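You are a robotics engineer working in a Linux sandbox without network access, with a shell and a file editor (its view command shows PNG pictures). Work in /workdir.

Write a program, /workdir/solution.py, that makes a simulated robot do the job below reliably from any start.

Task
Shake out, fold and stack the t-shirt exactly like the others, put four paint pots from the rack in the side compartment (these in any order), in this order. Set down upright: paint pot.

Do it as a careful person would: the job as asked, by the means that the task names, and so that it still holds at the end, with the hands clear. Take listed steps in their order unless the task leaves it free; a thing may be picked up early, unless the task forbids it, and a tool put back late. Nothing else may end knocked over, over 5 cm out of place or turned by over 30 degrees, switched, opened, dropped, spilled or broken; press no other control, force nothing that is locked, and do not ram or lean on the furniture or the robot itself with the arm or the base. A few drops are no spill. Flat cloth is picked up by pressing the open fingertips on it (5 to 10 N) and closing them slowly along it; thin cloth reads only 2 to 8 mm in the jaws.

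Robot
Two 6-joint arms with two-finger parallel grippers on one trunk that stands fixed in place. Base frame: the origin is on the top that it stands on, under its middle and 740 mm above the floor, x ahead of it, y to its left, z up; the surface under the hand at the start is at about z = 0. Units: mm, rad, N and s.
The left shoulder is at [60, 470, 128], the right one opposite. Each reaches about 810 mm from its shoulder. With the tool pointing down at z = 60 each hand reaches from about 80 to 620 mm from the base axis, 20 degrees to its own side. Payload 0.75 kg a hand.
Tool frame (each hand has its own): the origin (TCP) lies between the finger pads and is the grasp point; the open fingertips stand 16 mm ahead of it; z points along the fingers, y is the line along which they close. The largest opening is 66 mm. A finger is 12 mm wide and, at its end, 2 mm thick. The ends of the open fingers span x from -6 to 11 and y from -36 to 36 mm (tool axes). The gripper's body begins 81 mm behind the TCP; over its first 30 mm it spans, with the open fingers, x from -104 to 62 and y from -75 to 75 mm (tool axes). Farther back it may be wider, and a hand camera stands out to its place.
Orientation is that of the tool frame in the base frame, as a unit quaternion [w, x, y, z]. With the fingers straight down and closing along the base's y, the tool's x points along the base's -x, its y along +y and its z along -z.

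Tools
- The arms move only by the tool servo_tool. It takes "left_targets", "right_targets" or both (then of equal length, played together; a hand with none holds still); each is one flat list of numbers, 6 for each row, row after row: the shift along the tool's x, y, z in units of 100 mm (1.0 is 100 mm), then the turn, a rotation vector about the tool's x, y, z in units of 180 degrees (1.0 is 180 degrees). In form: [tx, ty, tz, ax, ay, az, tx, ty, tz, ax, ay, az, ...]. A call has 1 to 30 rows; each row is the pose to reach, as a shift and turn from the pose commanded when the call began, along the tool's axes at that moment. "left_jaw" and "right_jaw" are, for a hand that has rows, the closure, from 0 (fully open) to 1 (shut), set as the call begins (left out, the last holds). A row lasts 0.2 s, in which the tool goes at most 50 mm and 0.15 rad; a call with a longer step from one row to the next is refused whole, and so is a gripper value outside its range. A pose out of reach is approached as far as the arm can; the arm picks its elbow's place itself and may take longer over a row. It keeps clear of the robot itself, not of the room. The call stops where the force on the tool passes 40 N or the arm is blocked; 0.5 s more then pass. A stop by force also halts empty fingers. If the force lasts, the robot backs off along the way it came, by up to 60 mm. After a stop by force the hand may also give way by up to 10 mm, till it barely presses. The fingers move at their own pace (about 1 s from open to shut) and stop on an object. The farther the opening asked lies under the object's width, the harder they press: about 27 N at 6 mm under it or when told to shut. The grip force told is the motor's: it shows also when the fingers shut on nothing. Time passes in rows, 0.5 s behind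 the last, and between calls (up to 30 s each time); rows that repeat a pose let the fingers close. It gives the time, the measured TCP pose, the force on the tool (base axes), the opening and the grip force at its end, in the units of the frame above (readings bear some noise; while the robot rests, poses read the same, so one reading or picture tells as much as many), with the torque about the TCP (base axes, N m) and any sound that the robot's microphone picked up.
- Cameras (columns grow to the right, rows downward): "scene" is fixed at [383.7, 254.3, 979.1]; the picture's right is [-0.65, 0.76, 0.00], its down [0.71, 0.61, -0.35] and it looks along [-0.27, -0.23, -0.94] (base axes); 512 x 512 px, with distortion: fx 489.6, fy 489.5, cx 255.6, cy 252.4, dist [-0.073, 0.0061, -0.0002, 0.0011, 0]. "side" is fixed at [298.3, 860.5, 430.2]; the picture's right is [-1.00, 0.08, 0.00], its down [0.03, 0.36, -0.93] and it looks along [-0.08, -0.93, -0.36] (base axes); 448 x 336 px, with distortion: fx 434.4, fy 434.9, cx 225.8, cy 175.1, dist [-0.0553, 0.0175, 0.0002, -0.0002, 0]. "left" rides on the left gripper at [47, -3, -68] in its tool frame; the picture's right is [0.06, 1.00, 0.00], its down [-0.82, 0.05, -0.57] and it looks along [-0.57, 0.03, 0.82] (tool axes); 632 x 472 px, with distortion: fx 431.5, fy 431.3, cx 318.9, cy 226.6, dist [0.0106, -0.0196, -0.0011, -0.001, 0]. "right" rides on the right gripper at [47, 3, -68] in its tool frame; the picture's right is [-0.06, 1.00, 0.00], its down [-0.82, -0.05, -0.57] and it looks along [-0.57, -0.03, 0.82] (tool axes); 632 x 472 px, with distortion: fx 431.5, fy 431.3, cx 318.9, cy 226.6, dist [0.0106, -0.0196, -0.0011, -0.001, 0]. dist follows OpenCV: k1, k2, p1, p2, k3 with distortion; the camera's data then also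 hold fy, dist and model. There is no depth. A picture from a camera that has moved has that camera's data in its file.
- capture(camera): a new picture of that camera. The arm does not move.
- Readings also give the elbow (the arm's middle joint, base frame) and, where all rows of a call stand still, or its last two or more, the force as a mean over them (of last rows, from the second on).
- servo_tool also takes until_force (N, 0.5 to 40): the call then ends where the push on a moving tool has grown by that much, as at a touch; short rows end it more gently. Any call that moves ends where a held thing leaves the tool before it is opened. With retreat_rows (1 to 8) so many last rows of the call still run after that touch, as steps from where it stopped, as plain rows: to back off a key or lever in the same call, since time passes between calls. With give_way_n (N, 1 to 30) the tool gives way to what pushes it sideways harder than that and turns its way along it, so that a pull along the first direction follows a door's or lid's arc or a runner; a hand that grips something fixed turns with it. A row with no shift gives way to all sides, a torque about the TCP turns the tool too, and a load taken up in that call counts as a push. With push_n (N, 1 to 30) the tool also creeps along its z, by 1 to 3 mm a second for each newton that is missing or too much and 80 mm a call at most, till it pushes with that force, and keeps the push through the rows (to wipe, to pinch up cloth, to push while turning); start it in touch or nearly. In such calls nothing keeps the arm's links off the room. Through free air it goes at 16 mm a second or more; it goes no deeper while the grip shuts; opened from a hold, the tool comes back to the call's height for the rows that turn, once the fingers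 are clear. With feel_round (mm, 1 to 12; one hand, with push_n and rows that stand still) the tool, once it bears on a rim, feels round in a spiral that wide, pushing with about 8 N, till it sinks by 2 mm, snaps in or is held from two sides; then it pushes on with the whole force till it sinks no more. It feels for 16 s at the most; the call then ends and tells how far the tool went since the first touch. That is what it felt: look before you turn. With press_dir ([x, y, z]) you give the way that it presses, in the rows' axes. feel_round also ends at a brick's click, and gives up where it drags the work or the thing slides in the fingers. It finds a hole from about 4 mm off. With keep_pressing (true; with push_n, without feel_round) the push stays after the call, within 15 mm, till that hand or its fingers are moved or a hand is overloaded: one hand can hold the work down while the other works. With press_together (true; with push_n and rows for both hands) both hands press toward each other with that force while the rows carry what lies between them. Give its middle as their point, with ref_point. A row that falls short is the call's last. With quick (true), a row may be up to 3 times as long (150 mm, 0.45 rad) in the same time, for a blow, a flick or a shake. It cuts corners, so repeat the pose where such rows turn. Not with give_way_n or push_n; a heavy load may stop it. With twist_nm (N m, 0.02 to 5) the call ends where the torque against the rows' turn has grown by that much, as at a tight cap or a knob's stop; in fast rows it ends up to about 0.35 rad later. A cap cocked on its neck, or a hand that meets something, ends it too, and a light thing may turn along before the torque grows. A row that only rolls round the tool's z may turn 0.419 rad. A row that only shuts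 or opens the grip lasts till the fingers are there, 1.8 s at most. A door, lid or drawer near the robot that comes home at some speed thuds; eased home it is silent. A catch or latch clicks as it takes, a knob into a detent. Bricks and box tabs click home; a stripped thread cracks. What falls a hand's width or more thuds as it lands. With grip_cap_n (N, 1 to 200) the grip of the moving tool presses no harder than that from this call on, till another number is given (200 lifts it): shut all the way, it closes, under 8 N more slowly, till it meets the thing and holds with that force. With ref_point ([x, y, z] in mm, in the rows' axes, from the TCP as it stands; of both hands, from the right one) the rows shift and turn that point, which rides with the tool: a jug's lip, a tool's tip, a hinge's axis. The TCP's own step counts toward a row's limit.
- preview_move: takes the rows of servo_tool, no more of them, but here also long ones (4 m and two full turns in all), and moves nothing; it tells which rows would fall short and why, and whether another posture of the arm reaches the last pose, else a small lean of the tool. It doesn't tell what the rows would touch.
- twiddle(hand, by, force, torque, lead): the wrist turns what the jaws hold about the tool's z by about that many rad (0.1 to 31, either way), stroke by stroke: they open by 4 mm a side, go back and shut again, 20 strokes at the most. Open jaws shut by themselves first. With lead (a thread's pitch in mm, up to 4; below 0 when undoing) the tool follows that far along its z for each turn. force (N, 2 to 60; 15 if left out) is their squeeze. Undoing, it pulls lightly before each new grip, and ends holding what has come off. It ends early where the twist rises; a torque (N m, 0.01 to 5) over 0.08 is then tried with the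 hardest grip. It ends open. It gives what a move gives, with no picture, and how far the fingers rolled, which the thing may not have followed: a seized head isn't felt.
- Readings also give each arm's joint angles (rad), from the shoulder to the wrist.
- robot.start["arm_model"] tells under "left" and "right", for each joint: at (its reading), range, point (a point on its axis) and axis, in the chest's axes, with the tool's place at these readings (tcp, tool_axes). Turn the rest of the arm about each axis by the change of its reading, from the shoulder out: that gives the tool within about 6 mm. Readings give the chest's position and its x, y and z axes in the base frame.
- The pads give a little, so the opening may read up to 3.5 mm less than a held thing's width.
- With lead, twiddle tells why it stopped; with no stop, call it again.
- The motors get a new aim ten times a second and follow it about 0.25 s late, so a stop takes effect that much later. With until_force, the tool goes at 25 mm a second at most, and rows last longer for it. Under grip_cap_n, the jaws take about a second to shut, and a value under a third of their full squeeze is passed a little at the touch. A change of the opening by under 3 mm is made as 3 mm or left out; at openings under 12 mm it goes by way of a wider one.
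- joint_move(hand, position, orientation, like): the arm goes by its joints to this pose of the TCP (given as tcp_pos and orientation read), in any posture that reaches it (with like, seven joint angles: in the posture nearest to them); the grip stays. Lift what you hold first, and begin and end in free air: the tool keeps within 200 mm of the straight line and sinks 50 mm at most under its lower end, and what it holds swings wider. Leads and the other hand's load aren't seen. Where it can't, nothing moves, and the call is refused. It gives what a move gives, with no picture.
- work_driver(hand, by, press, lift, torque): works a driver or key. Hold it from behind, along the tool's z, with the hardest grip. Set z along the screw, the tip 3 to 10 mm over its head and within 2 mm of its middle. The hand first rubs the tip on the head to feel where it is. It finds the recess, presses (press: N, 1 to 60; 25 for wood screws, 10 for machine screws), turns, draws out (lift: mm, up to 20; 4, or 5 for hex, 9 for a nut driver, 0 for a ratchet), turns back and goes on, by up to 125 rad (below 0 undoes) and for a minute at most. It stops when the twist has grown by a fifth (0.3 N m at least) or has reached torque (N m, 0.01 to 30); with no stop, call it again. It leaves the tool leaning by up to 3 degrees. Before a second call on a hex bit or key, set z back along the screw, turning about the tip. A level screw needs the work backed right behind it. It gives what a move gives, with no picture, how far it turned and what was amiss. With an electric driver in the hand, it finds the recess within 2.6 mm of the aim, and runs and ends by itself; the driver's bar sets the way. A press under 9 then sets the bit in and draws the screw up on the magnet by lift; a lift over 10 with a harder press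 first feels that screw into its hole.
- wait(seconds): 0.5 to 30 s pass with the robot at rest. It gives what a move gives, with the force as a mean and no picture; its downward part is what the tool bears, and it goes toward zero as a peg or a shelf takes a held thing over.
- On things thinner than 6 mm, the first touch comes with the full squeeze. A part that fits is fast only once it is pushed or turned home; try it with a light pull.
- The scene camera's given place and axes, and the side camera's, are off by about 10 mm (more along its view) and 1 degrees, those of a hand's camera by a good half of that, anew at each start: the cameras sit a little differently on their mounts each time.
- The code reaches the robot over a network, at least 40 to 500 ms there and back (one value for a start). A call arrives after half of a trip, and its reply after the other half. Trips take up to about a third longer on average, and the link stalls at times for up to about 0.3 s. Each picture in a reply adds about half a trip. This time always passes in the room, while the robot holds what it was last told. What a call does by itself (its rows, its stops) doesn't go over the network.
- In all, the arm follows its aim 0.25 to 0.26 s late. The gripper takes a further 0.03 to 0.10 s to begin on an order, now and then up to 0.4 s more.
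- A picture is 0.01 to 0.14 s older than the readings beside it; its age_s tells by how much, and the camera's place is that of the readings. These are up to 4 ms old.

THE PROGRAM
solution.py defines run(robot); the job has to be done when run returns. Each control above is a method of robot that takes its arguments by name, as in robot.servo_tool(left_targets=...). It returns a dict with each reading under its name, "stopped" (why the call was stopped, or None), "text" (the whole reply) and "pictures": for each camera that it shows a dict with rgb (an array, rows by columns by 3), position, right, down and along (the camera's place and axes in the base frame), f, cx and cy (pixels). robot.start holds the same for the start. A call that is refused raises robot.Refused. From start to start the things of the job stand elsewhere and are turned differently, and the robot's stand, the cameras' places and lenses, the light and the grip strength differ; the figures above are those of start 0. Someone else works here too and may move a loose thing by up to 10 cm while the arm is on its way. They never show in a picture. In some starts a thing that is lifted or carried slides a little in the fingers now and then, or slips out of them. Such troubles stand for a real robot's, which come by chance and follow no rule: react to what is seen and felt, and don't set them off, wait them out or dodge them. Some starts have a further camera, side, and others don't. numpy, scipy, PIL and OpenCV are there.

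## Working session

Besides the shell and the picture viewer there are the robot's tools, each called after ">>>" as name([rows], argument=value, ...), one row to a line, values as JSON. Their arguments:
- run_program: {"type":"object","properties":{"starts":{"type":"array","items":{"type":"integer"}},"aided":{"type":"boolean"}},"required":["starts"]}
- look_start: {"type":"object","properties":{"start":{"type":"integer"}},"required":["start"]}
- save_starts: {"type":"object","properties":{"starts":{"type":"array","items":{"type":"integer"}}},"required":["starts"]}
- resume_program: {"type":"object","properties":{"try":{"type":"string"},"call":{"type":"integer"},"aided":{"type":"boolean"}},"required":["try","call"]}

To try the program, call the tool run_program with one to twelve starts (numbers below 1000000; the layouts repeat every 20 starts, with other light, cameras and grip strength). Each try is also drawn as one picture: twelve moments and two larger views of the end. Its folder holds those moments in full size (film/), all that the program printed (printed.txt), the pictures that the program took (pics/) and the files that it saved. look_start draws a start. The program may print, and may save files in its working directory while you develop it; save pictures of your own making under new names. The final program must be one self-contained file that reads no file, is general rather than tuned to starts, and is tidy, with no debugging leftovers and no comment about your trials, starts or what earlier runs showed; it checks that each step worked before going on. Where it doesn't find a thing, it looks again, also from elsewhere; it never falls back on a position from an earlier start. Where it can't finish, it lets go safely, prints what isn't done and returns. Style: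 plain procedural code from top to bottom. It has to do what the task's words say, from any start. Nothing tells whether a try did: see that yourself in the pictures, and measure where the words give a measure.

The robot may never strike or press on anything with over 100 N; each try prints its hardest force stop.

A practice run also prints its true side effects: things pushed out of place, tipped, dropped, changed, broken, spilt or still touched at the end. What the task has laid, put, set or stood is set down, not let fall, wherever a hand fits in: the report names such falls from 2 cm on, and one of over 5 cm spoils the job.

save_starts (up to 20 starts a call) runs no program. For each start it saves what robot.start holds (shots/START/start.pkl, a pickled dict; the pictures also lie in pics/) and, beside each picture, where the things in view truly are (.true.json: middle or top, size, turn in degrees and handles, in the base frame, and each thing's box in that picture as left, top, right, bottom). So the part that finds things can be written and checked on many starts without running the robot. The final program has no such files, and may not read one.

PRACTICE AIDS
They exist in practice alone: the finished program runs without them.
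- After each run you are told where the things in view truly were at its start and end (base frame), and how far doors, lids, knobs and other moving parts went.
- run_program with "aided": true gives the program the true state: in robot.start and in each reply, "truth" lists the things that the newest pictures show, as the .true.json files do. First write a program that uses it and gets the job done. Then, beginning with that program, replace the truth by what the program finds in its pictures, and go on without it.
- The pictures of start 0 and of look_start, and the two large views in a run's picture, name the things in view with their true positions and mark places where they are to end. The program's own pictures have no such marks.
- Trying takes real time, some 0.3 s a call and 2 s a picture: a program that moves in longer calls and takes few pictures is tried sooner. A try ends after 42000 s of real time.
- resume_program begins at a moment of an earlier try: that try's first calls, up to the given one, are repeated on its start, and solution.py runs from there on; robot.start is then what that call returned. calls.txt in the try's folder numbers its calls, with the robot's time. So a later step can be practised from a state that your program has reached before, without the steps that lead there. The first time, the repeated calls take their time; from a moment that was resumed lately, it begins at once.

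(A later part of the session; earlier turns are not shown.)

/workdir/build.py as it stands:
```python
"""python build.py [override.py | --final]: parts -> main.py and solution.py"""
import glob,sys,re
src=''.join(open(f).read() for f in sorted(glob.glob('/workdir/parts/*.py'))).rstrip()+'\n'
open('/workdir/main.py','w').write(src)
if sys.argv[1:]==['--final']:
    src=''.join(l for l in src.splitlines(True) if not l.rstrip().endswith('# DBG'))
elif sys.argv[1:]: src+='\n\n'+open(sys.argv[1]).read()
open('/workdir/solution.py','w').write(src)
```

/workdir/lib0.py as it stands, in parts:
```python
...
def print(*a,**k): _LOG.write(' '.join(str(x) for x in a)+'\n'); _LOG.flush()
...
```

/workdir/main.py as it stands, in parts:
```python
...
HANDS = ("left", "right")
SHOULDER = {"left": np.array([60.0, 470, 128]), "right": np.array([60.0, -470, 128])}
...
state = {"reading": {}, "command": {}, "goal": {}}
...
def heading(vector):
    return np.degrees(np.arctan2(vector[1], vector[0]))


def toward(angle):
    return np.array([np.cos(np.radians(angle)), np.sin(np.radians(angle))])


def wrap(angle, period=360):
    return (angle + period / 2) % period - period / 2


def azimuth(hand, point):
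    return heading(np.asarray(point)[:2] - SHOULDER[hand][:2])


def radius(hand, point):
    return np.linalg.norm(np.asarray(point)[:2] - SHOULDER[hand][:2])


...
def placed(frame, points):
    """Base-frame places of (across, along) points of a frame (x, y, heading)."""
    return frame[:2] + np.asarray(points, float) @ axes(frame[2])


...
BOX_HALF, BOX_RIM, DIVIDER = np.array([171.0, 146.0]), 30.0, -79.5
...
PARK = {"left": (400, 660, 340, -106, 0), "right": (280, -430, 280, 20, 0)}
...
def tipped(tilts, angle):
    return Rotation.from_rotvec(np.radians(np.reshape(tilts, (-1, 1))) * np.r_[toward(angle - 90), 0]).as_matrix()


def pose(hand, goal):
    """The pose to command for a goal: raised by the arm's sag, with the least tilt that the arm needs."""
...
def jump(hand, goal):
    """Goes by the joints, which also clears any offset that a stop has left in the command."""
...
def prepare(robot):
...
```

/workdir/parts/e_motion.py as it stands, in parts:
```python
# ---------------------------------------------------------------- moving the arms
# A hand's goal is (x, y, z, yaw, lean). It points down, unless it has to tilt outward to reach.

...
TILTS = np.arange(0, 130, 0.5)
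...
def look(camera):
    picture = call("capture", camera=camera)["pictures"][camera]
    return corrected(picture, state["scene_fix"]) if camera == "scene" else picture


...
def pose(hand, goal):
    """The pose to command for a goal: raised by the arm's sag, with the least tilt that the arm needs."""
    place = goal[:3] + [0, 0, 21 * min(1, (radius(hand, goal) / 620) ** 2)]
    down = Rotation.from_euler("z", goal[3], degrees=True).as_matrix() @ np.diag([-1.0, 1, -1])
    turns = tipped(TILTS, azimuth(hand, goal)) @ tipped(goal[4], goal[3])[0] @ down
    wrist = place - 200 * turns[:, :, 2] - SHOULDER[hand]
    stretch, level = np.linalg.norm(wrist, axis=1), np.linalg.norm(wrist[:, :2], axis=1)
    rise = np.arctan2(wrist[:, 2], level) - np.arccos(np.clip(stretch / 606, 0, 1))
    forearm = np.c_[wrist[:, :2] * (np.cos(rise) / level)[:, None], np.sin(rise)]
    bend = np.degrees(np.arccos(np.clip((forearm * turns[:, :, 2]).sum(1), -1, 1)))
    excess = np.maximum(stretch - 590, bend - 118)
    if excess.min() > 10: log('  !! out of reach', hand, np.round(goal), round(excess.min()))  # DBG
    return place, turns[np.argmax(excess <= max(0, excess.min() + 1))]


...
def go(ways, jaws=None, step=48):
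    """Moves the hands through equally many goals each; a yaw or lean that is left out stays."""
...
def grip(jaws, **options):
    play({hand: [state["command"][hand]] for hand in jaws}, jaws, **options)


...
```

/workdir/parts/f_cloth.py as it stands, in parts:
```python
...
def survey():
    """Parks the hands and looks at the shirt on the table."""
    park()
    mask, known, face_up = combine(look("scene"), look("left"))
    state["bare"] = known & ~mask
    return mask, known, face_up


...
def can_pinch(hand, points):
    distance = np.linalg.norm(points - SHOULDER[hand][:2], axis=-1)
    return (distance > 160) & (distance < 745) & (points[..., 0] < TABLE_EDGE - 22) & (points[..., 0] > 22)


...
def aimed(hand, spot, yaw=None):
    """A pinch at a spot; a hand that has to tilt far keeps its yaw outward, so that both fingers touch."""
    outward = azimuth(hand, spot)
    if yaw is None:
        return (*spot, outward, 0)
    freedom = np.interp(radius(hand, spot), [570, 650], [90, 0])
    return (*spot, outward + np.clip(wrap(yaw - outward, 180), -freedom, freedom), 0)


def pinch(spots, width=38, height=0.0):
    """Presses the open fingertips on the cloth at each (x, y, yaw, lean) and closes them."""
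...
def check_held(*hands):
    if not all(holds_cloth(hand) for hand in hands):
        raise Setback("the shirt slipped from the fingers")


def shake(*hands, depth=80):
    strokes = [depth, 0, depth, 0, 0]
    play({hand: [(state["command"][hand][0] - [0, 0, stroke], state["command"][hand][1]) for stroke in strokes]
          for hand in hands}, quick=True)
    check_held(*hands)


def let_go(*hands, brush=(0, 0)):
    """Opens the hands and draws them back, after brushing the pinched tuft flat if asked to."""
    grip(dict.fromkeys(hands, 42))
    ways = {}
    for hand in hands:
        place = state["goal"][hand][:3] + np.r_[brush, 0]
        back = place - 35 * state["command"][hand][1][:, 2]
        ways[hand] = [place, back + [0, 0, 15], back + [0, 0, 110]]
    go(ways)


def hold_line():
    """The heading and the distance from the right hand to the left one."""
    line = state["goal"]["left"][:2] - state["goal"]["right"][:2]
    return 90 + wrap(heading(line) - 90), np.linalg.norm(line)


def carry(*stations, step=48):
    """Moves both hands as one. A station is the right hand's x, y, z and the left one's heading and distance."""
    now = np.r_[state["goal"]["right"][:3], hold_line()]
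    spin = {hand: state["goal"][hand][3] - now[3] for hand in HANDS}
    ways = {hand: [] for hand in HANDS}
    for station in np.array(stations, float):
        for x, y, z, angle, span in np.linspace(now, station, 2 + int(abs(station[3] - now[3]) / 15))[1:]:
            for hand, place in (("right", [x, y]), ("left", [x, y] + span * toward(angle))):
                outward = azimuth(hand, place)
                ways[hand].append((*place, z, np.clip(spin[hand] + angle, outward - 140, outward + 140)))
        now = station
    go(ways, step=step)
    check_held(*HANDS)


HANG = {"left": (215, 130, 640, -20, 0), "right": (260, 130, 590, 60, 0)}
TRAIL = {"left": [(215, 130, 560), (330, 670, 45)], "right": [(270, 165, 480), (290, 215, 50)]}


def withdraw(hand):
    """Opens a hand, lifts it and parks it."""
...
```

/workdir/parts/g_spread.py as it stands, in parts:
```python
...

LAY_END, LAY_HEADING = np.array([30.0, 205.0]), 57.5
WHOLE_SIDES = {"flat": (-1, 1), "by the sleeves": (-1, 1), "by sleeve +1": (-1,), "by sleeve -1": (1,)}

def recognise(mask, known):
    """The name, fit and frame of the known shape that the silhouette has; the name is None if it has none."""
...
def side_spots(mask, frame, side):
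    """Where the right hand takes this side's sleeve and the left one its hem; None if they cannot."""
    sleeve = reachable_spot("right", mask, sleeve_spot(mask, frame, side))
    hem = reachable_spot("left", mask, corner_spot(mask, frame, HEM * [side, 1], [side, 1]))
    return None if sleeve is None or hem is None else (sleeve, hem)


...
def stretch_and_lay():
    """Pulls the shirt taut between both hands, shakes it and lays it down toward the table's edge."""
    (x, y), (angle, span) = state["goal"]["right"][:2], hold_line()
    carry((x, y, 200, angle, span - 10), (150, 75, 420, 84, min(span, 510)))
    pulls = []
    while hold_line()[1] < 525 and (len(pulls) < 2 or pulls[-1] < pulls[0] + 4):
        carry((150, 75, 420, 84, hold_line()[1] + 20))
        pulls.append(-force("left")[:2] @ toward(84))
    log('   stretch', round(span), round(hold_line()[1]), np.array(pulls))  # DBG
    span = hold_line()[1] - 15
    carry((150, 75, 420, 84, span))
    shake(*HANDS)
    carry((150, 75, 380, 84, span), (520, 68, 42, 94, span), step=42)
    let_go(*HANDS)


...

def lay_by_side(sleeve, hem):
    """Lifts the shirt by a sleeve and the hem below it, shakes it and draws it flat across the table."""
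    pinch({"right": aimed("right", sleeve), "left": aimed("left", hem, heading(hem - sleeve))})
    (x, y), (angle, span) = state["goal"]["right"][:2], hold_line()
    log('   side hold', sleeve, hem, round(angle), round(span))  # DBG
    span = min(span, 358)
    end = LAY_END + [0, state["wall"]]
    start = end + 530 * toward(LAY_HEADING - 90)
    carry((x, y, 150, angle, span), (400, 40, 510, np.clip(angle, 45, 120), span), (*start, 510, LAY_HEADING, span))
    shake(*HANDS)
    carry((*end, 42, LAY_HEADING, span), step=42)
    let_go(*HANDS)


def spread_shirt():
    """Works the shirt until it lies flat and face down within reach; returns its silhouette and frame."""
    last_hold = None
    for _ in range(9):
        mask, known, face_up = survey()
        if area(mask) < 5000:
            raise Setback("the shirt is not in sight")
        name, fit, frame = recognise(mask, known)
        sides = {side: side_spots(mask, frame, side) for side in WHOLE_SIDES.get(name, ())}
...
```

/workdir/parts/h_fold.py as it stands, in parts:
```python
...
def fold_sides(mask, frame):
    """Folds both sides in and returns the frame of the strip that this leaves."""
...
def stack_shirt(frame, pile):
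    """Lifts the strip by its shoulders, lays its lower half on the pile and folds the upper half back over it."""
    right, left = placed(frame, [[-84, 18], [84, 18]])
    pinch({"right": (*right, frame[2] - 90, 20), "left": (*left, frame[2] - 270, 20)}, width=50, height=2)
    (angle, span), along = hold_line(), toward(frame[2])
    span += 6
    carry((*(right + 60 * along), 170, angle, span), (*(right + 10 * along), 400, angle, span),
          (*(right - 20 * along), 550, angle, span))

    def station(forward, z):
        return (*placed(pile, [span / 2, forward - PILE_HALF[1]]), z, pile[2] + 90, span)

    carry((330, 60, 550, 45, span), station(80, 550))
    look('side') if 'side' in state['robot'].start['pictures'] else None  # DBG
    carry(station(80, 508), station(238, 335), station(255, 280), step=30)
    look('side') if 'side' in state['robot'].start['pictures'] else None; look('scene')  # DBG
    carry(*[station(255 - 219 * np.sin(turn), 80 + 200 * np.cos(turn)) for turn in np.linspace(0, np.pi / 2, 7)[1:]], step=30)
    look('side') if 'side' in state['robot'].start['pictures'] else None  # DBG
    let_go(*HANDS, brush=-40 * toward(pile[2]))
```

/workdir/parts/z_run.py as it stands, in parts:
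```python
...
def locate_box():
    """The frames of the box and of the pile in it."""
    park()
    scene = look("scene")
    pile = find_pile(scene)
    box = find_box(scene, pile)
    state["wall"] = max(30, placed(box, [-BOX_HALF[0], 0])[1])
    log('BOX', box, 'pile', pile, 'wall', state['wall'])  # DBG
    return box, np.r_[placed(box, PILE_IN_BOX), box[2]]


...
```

View /workdir/v/a.png

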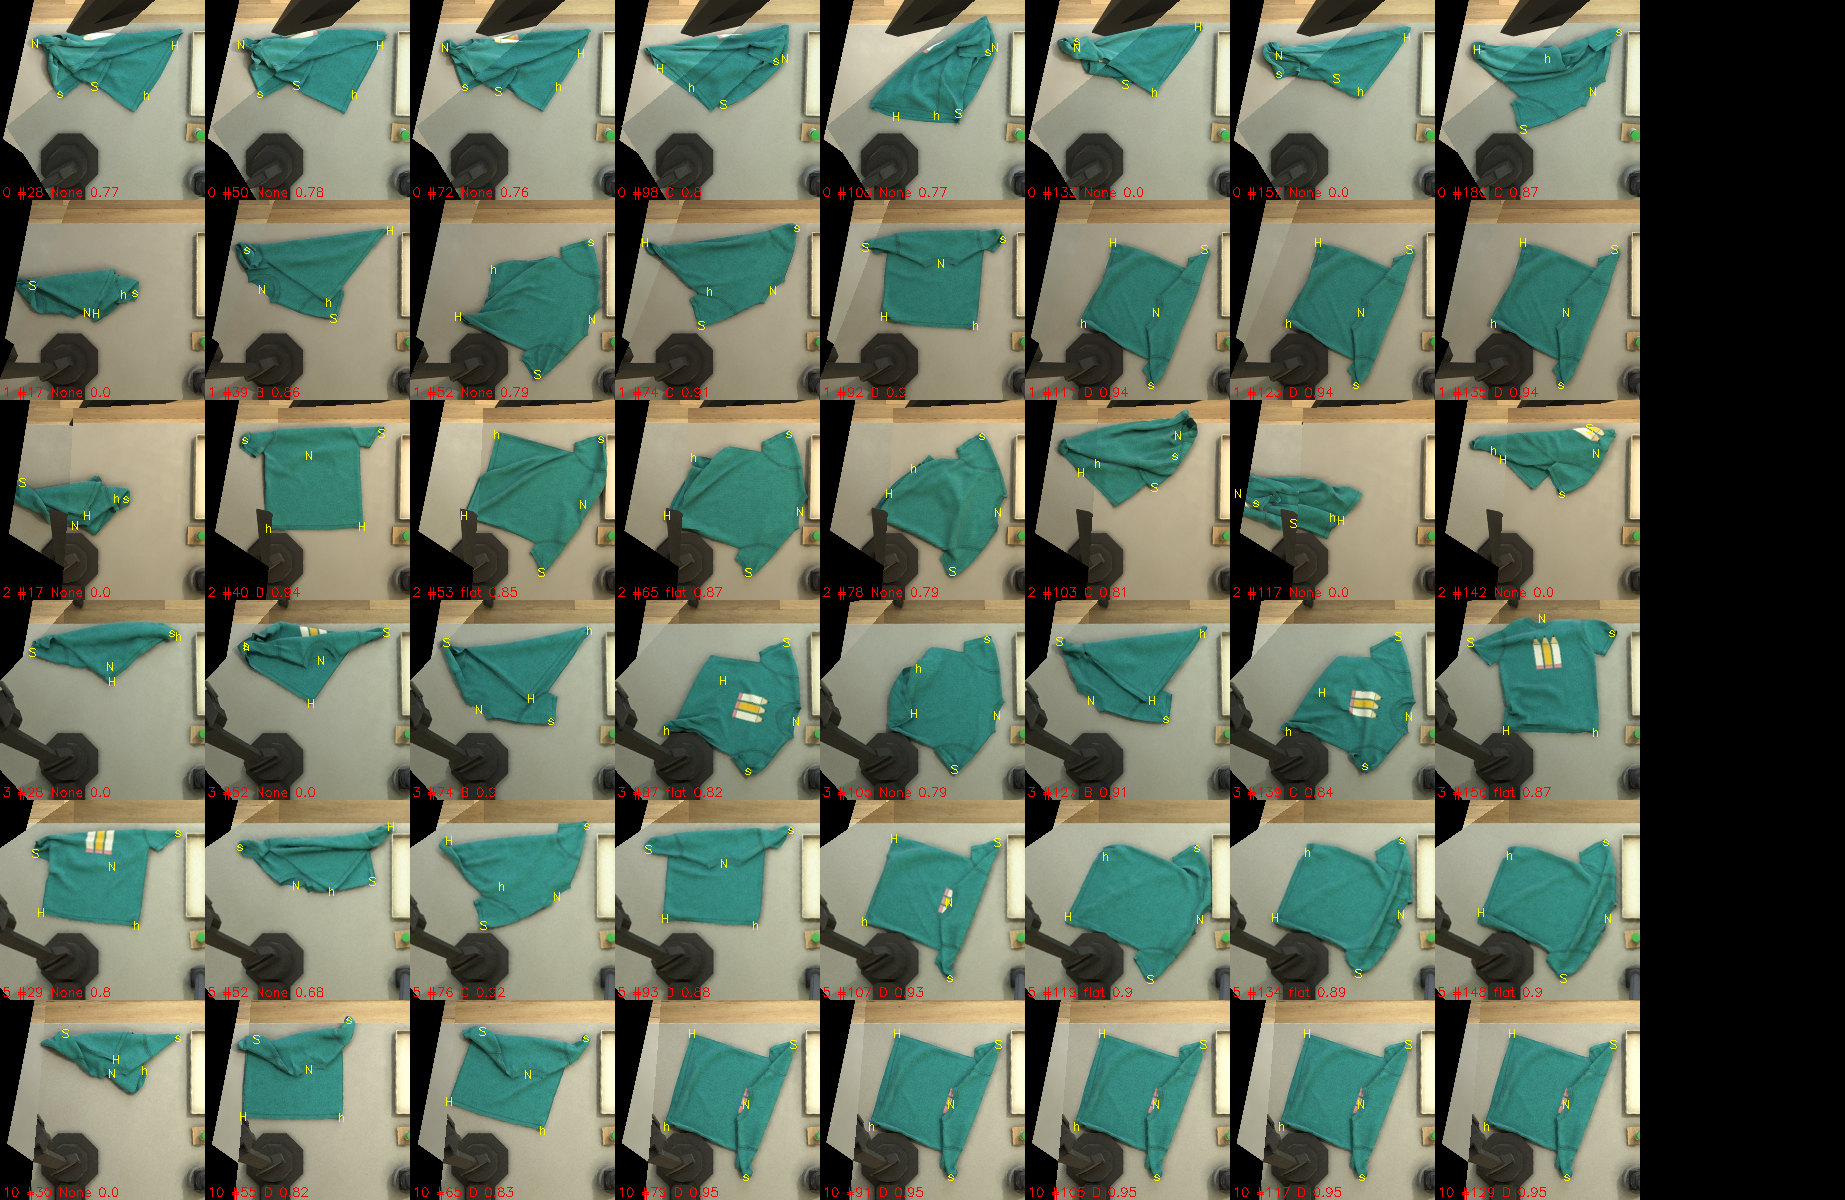

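```bash
cd /workdir && grep -h -o "[^.]*out of reach[^.]*\.[^.]*\." runs/011_start*/text.txt | sort | uniq -c | sort -rn | head -8 | cut -c1-400; grep -h -m1 -A3 "out of reach" runs/011_start6/text.txt | cut -c1-1200; grep -h -o "w=[0-9.]*" runs/011_start*/log.txt | cut -c3- | awk '$1<14{printf "%.1f\n", int($1*2)/2}' | sort -n | uniq -c | tr '\n' ';'; sed -n 45,58p runs/011_start6/log.txt | cut -c1-200; sed -n 100,113p runs/011_start6/log.txt | cut -c1-200; grep "cap scene" runs/011_start4/log.txt | sed -n '24,30p' | cut -c1-140; cat dry.py
```

```text
      2 left hand out of reach, approached as far as the arm can: row 28 (row 28: the arm would meet the robot's body; short by 15.0 mm and 0.
      1 left hand out of reach, approached as far as the arm can: row 29 (row 29: the arm would meet the robot's body; short by 5.0 mm and 0.
      1 left hand out of reach, approached as far as the arm can: row 29 (row 29: the arm would meet the robot's body; short by 21.0 mm and 0.
      1 left hand out of reach, approached as far as the arm can: row 28 (row 28: the arm would meet the robot's body; short by 9.0 mm and 0.
      1 left hand out of reach, approached as far as the arm can: row 28 (row 28: the arm would meet the robot's body; short by 8.0 mm and 0.
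      1 left hand out of reach, approached as far as the arm can: row 28 (row 28: the arm would meet the robot's body; short by 7.0 mm and 0.
      1 left hand out of reach, approached as far as the arm can: row 28 (row 28: the arm would meet the robot's body; short by 12.0 mm and 0.
      1 left hand out of reach, approached as far as the arm can: row 22 (row 22: the arm would meet the robot's body; short by 7.0 mm and 0.
left hand out of reach, approached as far as the arm can: row 29 (row 29: the arm would meet the robot's body; short by 5.0 mm and 0.0 rad)
right_tcp_pos: [27.0, 232.0, 53.7]
right_orientation: [-0.221, 0.686, -0.653, -0.232]
right_contact_force: [-0.2, -11.9, 0.7]
      6 0.0;      6 1.0;     72 1.5;    188 2.0;    318 2.5;    292 3.0;    185 3.5;    133 4.0;      8 4.5;      5 5.0;     12 5.5;      9 6.0;     14 6.5;      1 8.0;      1 10.0;      1 12.0;   press ('right', [-0.6, 0.6, -3.9], 1.9) ('left', [-0.0, 0.4, -0.5], 1.0)
#34[13s] servo t=67.8  | l [224 240  17] e=[1 1 4] F=[2 0 6] w=38.1 | r [526  98  17] e=[-1 -2 19] F=[-10 -14   7] w=37.8
   press ('right', [1.7, 2.5, -4.2], 5.0) ('left', [-0.3, 0.1, -1.8], 2.8)
#35[12s] servo t=68.8  | l [224 240  17] e=[1 1 6] F=[2 0 9] w=38.1 | r [526  98  17] e=[-1 -2 19] F=[-10 -14   7] w=37.8
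   press ('right', [1.7, 2.6, -4.2], 4.7) ('left', [-0.3, 0.0, -2.1], 5.9)
#36[95s] servo t=74.6  | l [224 239  17] e=[1 1 6] F=[ 1  0 10] w=3.8 | r [523 102  16] e=[-4  2 18] F=[0 0 7] w=4.8
   side hold [531.3 103.8] [221.6 240.8] 155 335
#37[104s] servo t=80.9  | l [664 232 514] e=[ 7 -1  4] F=[-15   6 -10] w=3.8 | r [485 -40 505] e=[ 8 10 -5] F=[-1  0 -5] w=3.2
#38[39s] servo t=83.1  | l [662 229 513] e=[ 5 -4  3] F=[-16   6 -11] w=3.8 | r [480 -45 516] e=[3 4 6] F=[-11 -10 -15] w=3.2
#39[82s] servo t=88.5  | l [210 515  44] e=[ 0 -2  2] F=[6 0 0] w=3.5 | r [ 29 232  44] e=[-1 -3  2] F=[  1 -21   0] w=3.2
#40[24s] servo t=89.9  | l [211 515  44] e=[ 1 -2  2] F=[8 0 0] w=40.6 | r [ 29 233  44] e=[-1 -2  2] F=[ 2 -6  1] w=42.2
#41[32s] servo t=91.5  | l [204 516 180] e=[-6 -1 -6] F=[-1  1 -3] w=41.6 | r [ 31 215 169] e=[  0   1 -10] F=[ 0 23  3] w=42.2
#42[73s] servo t=95.6  | l [402 659 340] e=[ 2 -1  0] F=[-9 -5 -9] w=65.6 | r [ 281 -432  277] e=[ 1 -2 -3] F=[-5  0 -5] w=65.9
#43 cap scene TRUE [[515, 450, 2], [181, 527, 8], [-20, 241, 8], [485, 62, 6]] [199, 55, 2] 0.96 23.0
FOLD 1 {'right': array([247. , 104.3]), 'left': array([117.6, 424.3])}
#71[65s] servo t=168.2  | l [464 424  49] e=[0 1 8] F=[1 0 3] w=38.1 | r [468  68  58] e=[-1 -3 14] F=[-1  0  3] w=37.8
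#72 cap scene TRUE [[225, 541, 11], [433, 414, 1], [481, 61, 1], [4, 228, 14]] [200, 55, 2] 0.92 35.0
   changed 0.0
#73[11s] servo t=170.0  | l [463 423  18] e=[-1  1  8] F=[0 0 7] w=37.8 | r [470  71  21] e=[ 0 -3 17] F=[-2 -4  5] w=37.8
   press ('right', [1.0, -0.2, -1.5], 2.6) ('left', [-1.3, 0.5, -1.0], 3.6)
#74[11s] servo t=171.0  | l [464 423  18] e=[-1  1 10] F=[ 3  0 10] w=37.8 | r [471  72  20] e=[ 1 -1 24] F=[-10 -15   7] w=37.4
   press ('right', [2.0, 1.6, -1.9], 4.8) ('left', [-0.9, 0.3, -1.4], 7.1)
#75[76s] servo t=176.7  | l [465 423  17] e=[ 1  1 10] F=[5 0 9] w=3.2 | r [468  76  19] e=[-2  2 23] F=[0 0 8] w=2.2
#76[40s] servo t=180.1  | l [448 424  33] e=[-4 -1 -3] F=[10 -1 -2] w=3.2 | r [236 150  47] e=[ 2 -4 11] F=[-1 -7  1] w=2.2
#77[14s] servo t=181.5  | l [448 424  33] e=[-4 -1 -3] F=[ 6 -1 -3] w=42.2 | r [236 150  46] e=[ 2 -4 10] F=[ -3 -14   0] w=42.2
#78[19s] servo t=183.1  | l [414 438 173] e=[-1 -1 -8] F=[ 0  0 -4] w=42.2 | r [194 155 168] e=[  0  -1 -11] F=[ 0  0 -5] w=42.2
#79[75s] servo t=188.3  | l [400 658 341] e=[ 0 -2  1] F=[-9 -6 -9] w=65.9 | r [ 278 -430  276] e=[-2  0 -4] F=[ 0  1 -5] w=65.9
#80 cap scene TRUE [[221, 548, 11], [438, 411, 2], [244, 173, 23], [15, 228, 15]] [211, 53, 2] 0.75 38.0
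#154 cap scene TRUE [[314, 532, 14], [370, 494, 17], [219, 148, 10], [298, 135, 23]] [201, 74, 2] 0.46 42.0
#157 cap scene TRUE [[314, 532, 14], [370, 494, 17], [219, 148, 10], [298, 135, 23]] [201, 74, 2] 0.46 42.0
#177 cap scene TRUE [[316, 522, 15], [368, 486, 17], [215, 140, 10], [295, 127, 23]] [197, 69, 2] 0.45 42.0
#192 cap scene TRUE [[316, 522, 15], [368, 486, 17], [215, 140, 10], [295, 127, 23]] [197, 69, 2] 0.45 42.0
#209 cap scene TRUE [[316, 522, 15], [368, 486, 17], [215, 140, 10], [295, 127, 23]] [197, 69, 2] 0.45 42.0
#226 cap scene TRUE [[316, 522, 15], [368, 486, 17], [215, 140, 10], [295, 127, 23]] [197, 69, 2] 0.45 42.0
#241 cap scene TRUE [[316, 522, 15], [368, 486, 17], [215, 140, 10], [295, 127, 23]] [197, 69, 2] 0.45 42.0
"""kinematic dry run: python dry.py RUN CAPINDEX  (fixed truth/pictures from that capture)"""
import sys,os,json,pickle,shutil,numpy as np
from scipy.spatial.transform import Rotation as Rot
sys.path.insert(0,'/workdir'); import tools
run,call=sys.argv[1],sys.argv[2]; s=int(run.split('start')[1].split('_')[0])
def arr(c):
    for k in('position','right','down','along'): c[k]=np.array(c[k])
    return c
class R:
    class Refused(Exception): pass
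    def __init__(m):
        m.st=pickle.load(open(f'/workdir/shots/{s}/start.pkl','rb')); m.start=dict(m.st); m.pose={}; m.t=1.
        for h in('left','right'):
            q=m.st[h+'_orientation']; m.pose[h]=(np.array(m.st[h+'_tcp_pos']),Rot.from_quat([*q[1:],q[0]]).as_matrix())
        import glob; fs=sorted(glob.glob(f'/workdir/runs/{run}/pics/*.png'))[4:]
        k=[i for i,f in enumerate(fs) if os.path.basename(f).startswith(call)][0]
        m.truth=json.loads(open(f'/workdir/runs/{run}/truth.jsonl').readlines()[k])[1]
        m.pics={c:arr(tools.load([f for f in fs[k:]+fs if f.endswith(c+'.png')][0][:-4])) for c in('scene','left')}
        m.start['truth']=m.truth; m.start['clock']=1.; m.w={'left':66,'right':66}
    def reply(m):
        r={k:v for k,v in m.st.items() if k not in('pictures','arm_model')}; r.update(clock=m.t,stopped=None,text='',truth=m.truth,pictures={})
        for h,(p,M) in m.pose.items():
            r[h+'_tcp_pos']=list(np.r_[p[:2],max(p[2]-10,18)]); r[h+'_orientation']=list(np.roll(Rot.from_matrix(M).as_quat(),1)); r[h+'_contact_force']=[0,0,max(0,28-p[2])*1.5]; r[h+'_gripper_width']=max(3.5,m.w[h])
        return r
    def servo_tool(m,**a):
        for h in m.pose:
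            if h+'_targets' in a:
                rows=np.reshape(a[h+'_targets'],(-1,6)); assert len(rows)<=30; k=3 if a.get('quick') else 1
                P=np.vstack([[0,0,0],rows[:,:3]*100]); Q=Rot.from_rotvec(np.vstack([[0,0,0],rows[:,3:]*np.pi]))
                assert np.linalg.norm(np.diff(P,axis=0),axis=1).max()<=50*k and (Q[:-1].inv()*Q[1:]).magnitude().max()<=.15*k
                p,M=m.pose[h]; m.pose[h]=(p+M@P[-1],M@Q[-1].as_matrix())
                if h+'_jaw' in a: m.w[h]=66*(1-a[h+'_jaw'])
        m.t+=.2*len(rows)+.8; return m.reply()
    def joint_move(m,hand,position,orientation,like=None):
        m.pose[hand]=(np.array(position),Rot.from_quat(np.roll(orientation,-1)).as_matrix()); m.t+=3; return m.reply()
    def wait(m,seconds): m.t+=seconds; return m.reply()
    def capture(m,camera): r=m.reply(); r['pictures']={camera:m.pics.get(camera,m.pics['left'])}; return r
d=f'/tmp/{sys.argv[3] if len(sys.argv)>3 else 0}_start{s}'; shutil.rmtree(d,ignore_errors=True); os.makedirs(d); os.chdir(d)
r=R(); r.start['clock']=0; import solution; solution.run(r); print('robot time',r.t); print(''.join(l for l in open('log.txt') if not l.startswith('#') and 'press' not in l)[-3000:])
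```

```bash
cd /workdir && python - <<'E'
import re,glob
for f in sorted(glob.glob('runs/011_start*/text.txt')):
    T=re.split(r'\n(?=#\d+ )',open(f).read()); L=open(f.replace('text','log')).read().split('\n')
    for t in T:
        if 'out of reach' in t:
            n=t.split()[0]; l=[x for x in L if x.startswith(n+'[')][0]
            print(f[9:16],[re.sub(r' out of reach.*?can','',x)[:110] for x in t.split('\n') if 'out of reach' in x],re.sub(r'F=\[.*?\]','',l)[:150])
E
python - <<'E'
import re
t=re.split(r'\n(?=#\d+ )',open('/workdir/runs/011_start6/text.txt').read())
print([x for x in t if 'out of reach' in x][0])
E
```

```text
start1/ ["left hand: row 22 (row 22: the arm would meet the robot's body; short by 5.0 mm and 0.0 rad)"] #101[99s] servo t=241.3  | l [206 500  46] e=[ 4 -5  4]  w=3.5 | r [ 29 229  47] e=[-1 -6  5]  w=4.8
start1/ ["left hand: row 28 (row 28: the arm would meet the robot's body; short by 15.0 mm and 0.0 rad)"] #113[95s] servo t=267.6  | l [216 508  58] e=[-2  0 17]  w=37.7 | r [ 26 248  50] e=[ 2 -5  7]  w=38.0
start1/ ["left hand: row 28 (row 28: the arm would meet the robot's body; short by 15.0 mm and 0.0 rad)"] #125[93s] servo t=295.4  | l [216 508  57] e=[-2  0 16]  w=37.7 | r [ 27 249  51] e=[ 3 -3  7]  w=38.0
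start1/ ["left hand: row 28 (row 28: the arm would meet the robot's body; short by 12.0 mm and 0.0 rad)"] #137[55s] servo t=323.4  | l [217 509  55] e=[ 0  1 14]  w=37.7 | r [ 26 247  49] e=[ 2 -5  5]  w=38.0
start10 ["left hand: row 28 (row 28: the arm would meet the robot's body; short by 8.0 mm and 0.0 rad)"] #81[76s] servo t=164.2  | l [212 527  51] e=[ 1 -1 10]  w=37.9 | r [ 32 237  53] e=[ 5 -6  9]  w=37.9
start10 ["left hand: row 1 (row 1: the arm would meet the robot's body; short by 8.0 mm and 0.0 rad)"] #95[8s] servo t=190.5  | l [212 529  43] e=[-1  2 32]  w=37.9 | r [ 30 239  29] e=[ 5 -8 21]  w=37.9
start10 ["left hand: row 28 (row 28: the arm would meet the robot's body; short by 9.0 mm and 0.0 rad)"] #107[48s] servo t=215.9  | l [211 528  50] e=[0 0 8]  w=37.9 | r [ 28 237  52] e=[ 3 -3  8]  w=37.9
start10 ["left hand: row 28 (row 28: the arm would meet the robot's body; short by 7.0 mm and 0.0 rad)"] #119[47s] servo t=240.8  | l [212 529  48] e=[1 1 7]  w=37.9 | r [ 27 236  51] e=[ 2 -5  7]  w=37.9
start10 ["left hand: row 1 (row 1: the arm would meet the robot's body; short by 9.0 mm and 0.0 rad)"] #133[12s] servo t=267.4  | l [211 530  43] e=[ 0  4 31]  w=37.9 | r [ 27 237  32] e=[  3 -10  19]  w=37.9
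start11 ["left hand: row 22 (row 22: the arm would meet the robot's body; short by 14.0 mm and 0.0 rad)"] #50[93s] servo t=100.9  | l [200 483  53] e=[ 8 -6 11]  w=3.3 | r [ 32 230  46] e=[ 2 -5  4]  w=2.6
start3/ ["left hand: row 22 (row 22: the arm would meet the robot's body; short by 38.0 mm and 0.0 rad)"] #95[62s] servo t=217.4  | l [192 439  64] e=[ 23 -16  22]  w=2.9 | r [ 33 226  45] e=[ 3 -9  3]  w=1.8
start6/ ["left hand: row 29 (row 29: the arm would meet the robot's body; short by 5.0 mm and 0.0 rad)"] #82[69s] servo t=196.0  | l [222 534  46] e=[ 0 -1  5]  w=38.1 | r [ 27 232  54] e=[ 2 -4 10]  w=38.1
start7/ ["left hand: row 22 (row 22: the arm would meet the robot's body; short by 10.0 mm and 0.0 rad)"] #39[106s] servo t=87.9  | l [203 488  49] e=[ 8 -7  7]  w=3.2 | r [ 29 228  44] e=[-1 -7  2]  w=2.0
start7/ ["left hand: row 22 (row 22: the arm would meet the robot's body; short by 7.0 mm and 0.0 rad)"] #105[57s] servo t=242.5  | l [206 500  45] e=[ 5 -4  3]  w=3.2 | r [ 28 230  48] e=[-2 -5  6]  w=2.4
start7/ ["left hand: row 22 (row 22: the arm would meet the robot's body; short by 15.0 mm and 0.0 rad)"] #137[70s] servo t=321.3  | l [194 465  56] e=[ 11 -10  14]  w=2.4 | r [ 32 228  47] e=[ 2 -7  5]  w=2.8
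start8/ ["left hand: row 22 (row 22: the arm would meet the robot's body; short by 6.0 mm and 0.0 rad)"] #40[93s] servo t=84.2  | l [206 504  45] e=[ 3 -2  3]  w=3.1 | r [ 32 233  48] e=[ 2 -2  6]  w=2.4
start8/ ["left hand: row 29 (row 29: the arm would meet the robot's body; short by 21.0 mm and 0.0 rad)"] #119[55s] servo t=275.2  | l [212 530  67] e=[ 1  2 26]  w=38.1 | r [ 26 232  52] e=[ 2 -5  8]  w=38.1
#82 clock: 196.0
left_tcp_pos: [221.5, 534.3, 46.0]
left_orientation: [-0.003, -0.564, 0.826, 0.002]
left_contact_force: [0.3, 0.2, 2.2]
left_moment: [0.01, 0.03, 0.04]
left_gripper_width: 38.1
left_grasp_force: 0.1
left_joint angles: [-0.375, -0.408, 0.0, 2.627, -0.003, 0.929, 0.824]
left_elbow: [0.0, 445.9, 427.1]
left hand out of reach, approached as far as the arm can: row 29 (row 29: the arm would meet the robot's body; short by 5.0 mm and 0.0 rad)
right_tcp_pos: [27.0, 232.0, 53.7]
right_orientation: [-0.221, 0.686, -0.653, -0.232]
right_contact_force: [-0.2, -11.9, 0.7]
right_moment: [-0.16, -0.03, -0.04]
right_gripper_width: 38.1
right_grasp_force: 0.1
right_joint angles: [1.618, 0.99, 0.0, 0.684, 0.002, 0.819, -0.003]
right_elbow: [46.9, -187.0, 242.9]
left joints allow a turn about the tool's z of: [3.84, -2.094]
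right joints allow a turn about the tool's z of: [2.967, -2.967]
chest position: [-0.2, 0.0, 128.0]
chest axes: [[1.0, 0.0, 0.0], [0.0, 1.0, 0.0], [0.0, 0.0, 1.0]]
```

```bash
cd /workdir && cat > o_prev.py <<'E'
def rows_to(hand, poses):
    origin, basis = state["command"][hand]
    return np.ravel([np.r_[basis.T @ (p - origin) / 100, Rotation.from_matrix(basis.T @ t).as_rotvec() / np.pi] for p, t in poses]).tolist()

def run(robot):
    import re
    prepare(robot)
    def first(hand, poses):
        t = robot.preview_move(**{hand + '_targets': rows_to(hand, poses)})['text']
        m = re.search(r'rows? (\d+)', t)
        return (int(m.group(1)) if m else None), t
    S = SHOULDER['left'][:2]
    for az in (30, -20, -60):
        jump('left', (*(S + 300 * toward(az)), 200, az, 0))
        for lean in (0, -15):
            out = []
            for off in (-120, -90, -60, -45, -30, 0, 30, 45, 60, 90, 120):
                rs = np.arange(250, 105, -5)
                ps = []
                for r in rs:
                    p, t = pose('left', np.array([*(S + r * toward(az)), 4, az + off, 0]))
                    ps.append((p, tipped(lean, az)[0] @ t))
                k, t = first('left', ps)
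                out.append((off, int(rs[k - 1]) if k else None))
            print(az, lean, out)
    print(t)
    jump('left', PARK['left'])
    jump('right', (150, 100, 300, 80, 0))
    for y, z in ((250, 5), (200, 5), (250, 150), (130, 5)):
        xs = np.arange(100, -100, -10)
        k, t = first('right', [pose('right', np.array([x, y, z, azimuth('right', (x, y)), 0])) for x in xs])
        print(y, z, xs[k - 1] if k else None, t[:150])
E
python build.py o_prev.py
```

```text
(no output)
```

>>> run_program(starts=[6])

```text
start 6: the program ran to its end; ended at 37 s after 77 calls; force stops 0; side effects: none; picture: runs/012_start6/film.png
truly, at the start (base frame, mm): teal t-shirt middle [318.0, 334.0, 30.0], its own corners (two of the hem, then the upper outer ends) [[272.0, 268.0, 2.0], [341.0, 314.0, 5.0], [394.0, 293.0, 1.0], [216.0, 312.0, 1.0]], the middle of its top edge [374.0, 418.0, 9.0], 17% lying open; paint pot middle [138.0, -172.0, 30.0], turned 87.0 degrees; side compartment top [362.0, -26.0, 4.0], turned 89.0 degrees; paint pot middle [148.0, 8.0, 30.0], turned 87.0 degrees; paint pot middle [145.0, -52.0, 30.0], turned 87.0 degrees; paint pot middle [141.0, -112.0, 30.0], turned 87.0 degrees; gift box middle [360.0, -152.0, 15.0], turned 89.0 degrees; folded t-shirt middle [362.0, -199.0, 35.0], turned 89.0 degrees; folded t-shirt middle [357.0, -199.0, 14.0], turned 88.0 degrees; rack middle [143.0, -82.0, 5.0], turned 87.0 degrees
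truly, at the end (base frame, mm): teal t-shirt middle [318.0, 334.0, 30.0], its own corners (two of the hem, then the upper outer ends) [[272.0, 268.0, 2.0], [341.0, 314.0, 5.0], [394.0, 293.0, 1.0], [216.0, 312.0, 1.0]], the middle of its top edge [374.0, 418.0, 9.0], 17% lying open; paint pot middle [138.0, -172.0, 30.0], turned 87.0 degrees; side compartment top [362.0, -26.0, 4.0], turned 89.0 degrees; paint pot middle [148.0, 8.0, 30.0], turned 87.0 degrees; paint pot middle [145.0, -52.0, 30.0], turned 87.0 degrees; paint pot middle [141.0, -112.0, 30.0], turned 87.0 degrees; rack middle [143.0, -82.0, 5.0], turned 87.0 degrees
30 0 [(-120, 185), (-90, 190), (-60, 180), (-45, 170), (-30, 165), (0, 170), (30, 160), (45, 170), (60, 180), (90, 190), (120, 180)]
30 -15 [(-120, 160), (-90, 155), (-60, 165), (-45, 155), (-30, 140), (0, 115), (30, 140), (45, 155), (60, 165), (90, 155), (120, 160)]
solution.py:484: RuntimeWarning: divide by zero encountered in divide
  forearm = np.c_[wrist[:, :2] * (np.cos(rise) / level)[:, None], np.sin(rise)]
solution.py:484: RuntimeWarning: invalid value encountered in multiply
  forearm = np.c_[wrist[:, :2] * (np.cos(rise) / level)[:, None], np.sin(rise)]
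-20 0 [(-120, 175), (-90, 185), (-60, 180), (-45, 170), (-30, 160), (0, 165), (30, 160), (45, 165), (60, 175), (90, 185), (120, 185)]
-20 -15 [(-120, 160), (-90, 155), (-60, 160), (-45, 155), (-30, 145), (0, 120), (30, 135), (45, 150), (60, 160), (90, 155), (120, 160)]
-60 0 [(-120, 180), (-90, 180), (-60, 170), (-45, 155), (-30, 160), (0, 165), (30, 160), (45, 170), (60, 180), (90, 185), (120, 170)]
-60 -15 [(-120, 155), (-90, 155), (-60, 155), (-45, 140), (-30, 130), (0, 120), (30, 145), (45, 155), (60, 155), (90, 155), (120, 155)]
left hand would fall short: row 20, 21, 22, 23, 24, 25, 26, 27, 28, 29 (row 20: the arm would meet the robot's body; short by 3.0 mm and 0.0 rad; no clear posture reaches the last pose from here)
250 5 10 right hand would fall short: row 10, 11, 12, 13, 14, 15, 16, 17, 18, 19, 20 (row 10: the arm would meet the robot's body; short by 7.0 mm and 0.017 ra
200 5 0 right hand would fall short: row 11, 12, 13, 14, 15, 16, 17, 18, 19, 20 (row 11: the arm would meet the robot's body; short by 12.0 mm and 0.017 rad; 
250 150 -30 right hand would fall short: row 14, 15, 16, 17, 18, 19, 20 (row 14: the arm would meet the robot's body; short by 8.0 mm and 0.017 rad; no clear post
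130 5 10 right hand would fall short: row 10, 11, 12, 13, 14, 15, 16, 17, 18, 19, 20 (row 10: the arm would meet the robot's body; short by 4.0 mm and 0.0 rad;
```

```bash
cd /workdir && python - <<'E'
import re
def sub(f,a,b):
    s=open(f).read(); assert a in s,(f,a); open(f,'w').write(s.replace(a,b))
f='parts/e_motion.py'
sub(f,"turns = tipped(TILTS, azimuth(hand, goal)) @","inward = np.interp(radius(hand, goal), [150, 215], [17, 0])\n    turns = tipped(TILTS - inward, azimuth(hand, goal)) @")
sub(f,"level = np.linalg.norm(wrist, axis=1), np.linalg.norm(wrist[:, :2], axis=1)","level = np.linalg.norm(wrist, axis=1), np.linalg.norm(wrist[:, :2], axis=1) + 1e-6")
sub(f,"It points down, unless it has to tilt outward to reach.","It points down, unless it has to tilt to reach.")
f='parts/f_cloth.py'
sub(f,"(distance > 160)","(distance > 140)")
sub(f,"np.interp(radius(hand, spot), [570, 650], [90, 0])","np.interp(radius(hand, spot), [180, 220, 570, 650], [10, 90, 90, 0])")
s=open(f).read(); a=s.index("def hold_line"); b=s.index("HANG =")
s=s[:a]+'''def hold_line():
    """The heading, the distance and the downward slope from the right hand to the left one."""
    line = state["goal"]["left"][:3] - state["goal"]["right"][:3]
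    span = np.linalg.norm(line)
    return 90 + wrap(heading(line) - 90), span, -np.degrees(np.arcsin(line[2] / span))


def carry(*stations, step=48):
    """Moves both hands as one. A station is the right hand's x, y, z and the hold line; its slope may be left out."""
    now = np.r_[state["goal"]["right"][:3], hold_line()]
    spin = {hand: state["goal"][hand][3] - now[3] for hand in HANDS}
    ways = {hand: [] for hand in HANDS}
    for station in stations:
        station = np.r_[station, 0.0][:6]
        turning = np.abs(station - now)[[3, 5]].max()
        for x, y, z, angle, span, slope in np.linspace(now, station, 2 + int(turning / 15))[1:]:
            level, drop = span * toward(slope)
            for hand, place in (("right", (x, y, z)), ("left", (*([x, y] + level * toward(angle)), z - drop))):
                outward = azimuth(hand, place)
                ways[hand].append((*place, np.clip(spin[hand] + angle, outward - 140, outward + 140)))
        now = station
    go(ways, step=step)
    check_held(*HANDS)


'''+s[b:]
open(f,'w').write(s)
f='parts/g_spread.py'
sub(f,"(x, y), (angle, span) = state[\"goal\"][\"right\"][:2], hold_line()\n    carry((x, y, 200","(x, y), (angle, span, _) = state[\"goal\"][\"right\"][:2], hold_line()\n    carry((x, y, 200")
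s=open(f).read(); a=s.index("def lay_by_side"); b=s.index("def spread_shirt")
s=s[:a]+'''def lay_by_side(sleeve, hem, slopes=(0,), tilt=11, width=38):
    """Lifts the shirt by a sleeve and the hem below it, shakes it and draws it flat across the table.

    It is shaken at each of the slopes: with the hem hand high the collar falls open, with it low the hem does."""
    pinch({"right": aimed("right", sleeve), "left": aimed("left", hem, heading(hem - sleeve))}, width)
    (x, y), (angle, span, _) = state["goal"]["right"][:2], hold_line()
    log('   side hold', sleeve, hem, round(angle), round(span), 'slopes', slopes, 'tilt', tilt, 'width', width)  # DBG
    span = min(span, 358)
    stations = [(x, y, 150, angle, span)]
    for slope in slopes:
        carry(*stations, (300, 105, min(535, 600 + span * toward(slope)[1]), 80, span, slope))
        shake(*HANDS)
        stations = []
    shift = np.clip(state["wall"] - 40, -5, 12)
    carry((490, shift, 515, 60, span))
    carry((400, 125 + shift, 410, 58, span, tilt - 1), (215, 192 + shift, 265, 66, span, tilt + 1),
          (50, 248 + shift, 36, 62, span), step=42)
    let_go(*HANDS)


'''+s[b:]
s=s.replace("LAY_END, LAY_HEADING = np.array([30.0, 205.0]), 57.5\n","")
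open(f,'w').write(s)
sub('parts/h_fold.py',"(angle, span), along = hold_line()","(angle, span, _), along = hold_line()")
sub('parts/z_run.py','max(30, placed(box, [-BOX_HALF[0], 0])[1])','placed(box, [-BOX_HALF[0], 0])[1]')
sub('parts/f_cloth.py',"    grip(dict.fromkeys(hands, 42))\n","    [look(h) for h in hands if state.get('pics')]  # DBG\n    grip(dict.fromkeys(hands, 42))\n    [look(h) for h in hands if state.get('pics')]  # DBG\n")
E
cat > o_a.py <<'E'
def run(robot):
    prepare(robot); box, pile = locate_box(); state['pics'] = True
    mask, known, face_up = survey(); name, fit, frame = recognise(mask, known); log('ROUND', name, fit, frame)
    lay_by_side(*side_spots(mask, frame, 1))
    mask, known, face_up = survey(); name, fit, frame = recognise(mask, known); log('ROUND', name, fit, frame)
    if fit > 0.93:
        frame = fold_sides(mask, frame)
E
python build.py o_a.py; ls shots | tr '\n' ' '; sed -n 42,47p runs/011_start6/calls.txt | cut -c1-100; ls runs/011_start6/pics | grep png | head -14 | tr '\n' ' '; python dry.py 011_start6 $(ls runs/011_start6/pics | grep 'scene.png' | sed -n 7p | cut -c1-3) 0
```

```text
0 1 10 11 12 13 14 15 16 17 18 19 2 3 4 5 6 7 8 9 42 95.6 s servo_tool
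43 95.9 s capture
44 96.3 s capture
45 102.1 s servo_tool
46 102.4 s capture
47 103.7 s servo_tool
000_left.png 000_right.png 000_scene.png 000_side.png 004_scene.png 005_scene.png 006_left.png 008_scene.png 016_scene.png 037_scene.png 038_left.png 041_scene.png 056_scene.png 057_left.png Traceback (most recent call last):
  File "/workdir/dry.py", line 39, in <module>
    r=R(); r.start['clock']=0; import solution; solution.run(r); print('robot time',r.t); print(''.join(l for l in open('log.txt') if not l.startswith('#') and 'press' not in l)[-3000:])
                                                ~~~~~~~~~~~~^^^
  File "/workdir/solution.py", line 1126, in run
    prepare(robot); box, pile = locate_box(); state['pics'] = True
                                ~~~~~~~~~~^^
  File "/workdir/solution.py", line 1104, in locate_box
    box = find_box(scene, pile)
  File "/workdir/solution.py", line 348, in find_box
    return max((near_pile(x, y, pile[2] + turn) for x in shifts for y in shifts for turn in np.arange(-8, 8.1, 0.75)),
               key=score)
  File "/workdir/solution.py", line 348, in <genexpr>
    return max((near_pile(x, y, pile[2] + turn) for x in shifts for y in shifts for turn in np.arange(-8, 8.1, 0.75)),
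                                ~~~~^^^
TypeError: 'NoneType' object is not subscriptable
```

```bash
cd /workdir && python dry.py 011_start6 056 0
```

```text
Traceback (most recent call last):
  File "/workdir/dry.py", line 39, in <module>
    r=R(); r.start['clock']=0; import solution; solution.run(r); print('robot time',r.t); print(''.join(l for l in open('log.txt') if not l.startswith('#') and 'press' not in l)[-3000:])
                                                ~~~~~~~~~~~~^^^
  File "/workdir/solution.py", line 1131, in run
    frame = fold_sides(mask, frame)
  File "/workdir/solution.py", line 941, in fold_sides
    raise Setback("the first side fold is off")
solution.Setback: the first side fold is off
```

>>> resume_program(try="011_start6", call=44, aided=true)

```text
start 6: the program ran to its end; ended at 138 s after 23 calls; force stops 0; side effects: tee is still touched; picture: runs/013_start6/film.png
truly, at the start (base frame, mm): teal t-shirt middle [318.0, 334.0, 30.0], its own corners (two of the hem, then the upper outer ends) [[272.0, 268.0, 2.0], [341.0, 314.0, 5.0], [394.0, 293.0, 1.0], [216.0, 312.0, 1.0]], the middle of its top edge [374.0, 418.0, 9.0], 17% lying open; paint pot middle [138.0, -172.0, 30.0], turned 87.0 degrees; side compartment top [362.0, -26.0, 4.0], turned 89.0 degrees; paint pot middle [148.0, 8.0, 30.0], turned 87.0 degrees; paint pot middle [145.0, -52.0, 30.0], turned 87.0 degrees; paint pot middle [141.0, -112.0, 30.0], turned 87.0 degrees; gift box middle [360.0, -152.0, 15.0], turned 89.0 degrees; folded t-shirt middle [362.0, -199.0, 35.0], turned 89.0 degrees; folded t-shirt middle [357.0, -199.0, 14.0], turned 88.0 degrees; rack middle [143.0, -82.0, 5.0], turned 87.0 degrees
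truly, at the end (base frame, mm): teal t-shirt middle [291.0, 285.0, 7.0], its own corners (two of the hem, then the upper outer ends) [[236.0, 559.0, 12.0], [528.0, 456.0, 3.0], [476.0, 132.0, 1.0], [43.0, 255.0, 8.0]], the middle of its top edge [234.0, 109.0, 2.0], 86% lying open; paint pot middle [138.0, -172.0, 30.0], turned 87.0 degrees; side compartment top [362.0, -26.0, 4.0], turned 89.0 degrees; paint pot middle [148.0, 8.0, 30.0], turned 87.0 degrees; paint pot middle [145.0, -52.0, 30.0], turned 87.0 degrees; paint pot middle [141.0, -112.0, 30.0], turned 87.0 degrees; folded t-shirt middle [362.0, -199.0, 35.0], turned 89.0 degrees; folded t-shirt middle [357.0, -199.0, 14.0], turned 88.0 degrees; gift box middle [360.0, -152.0, 15.0], turned 89.0 degrees
```

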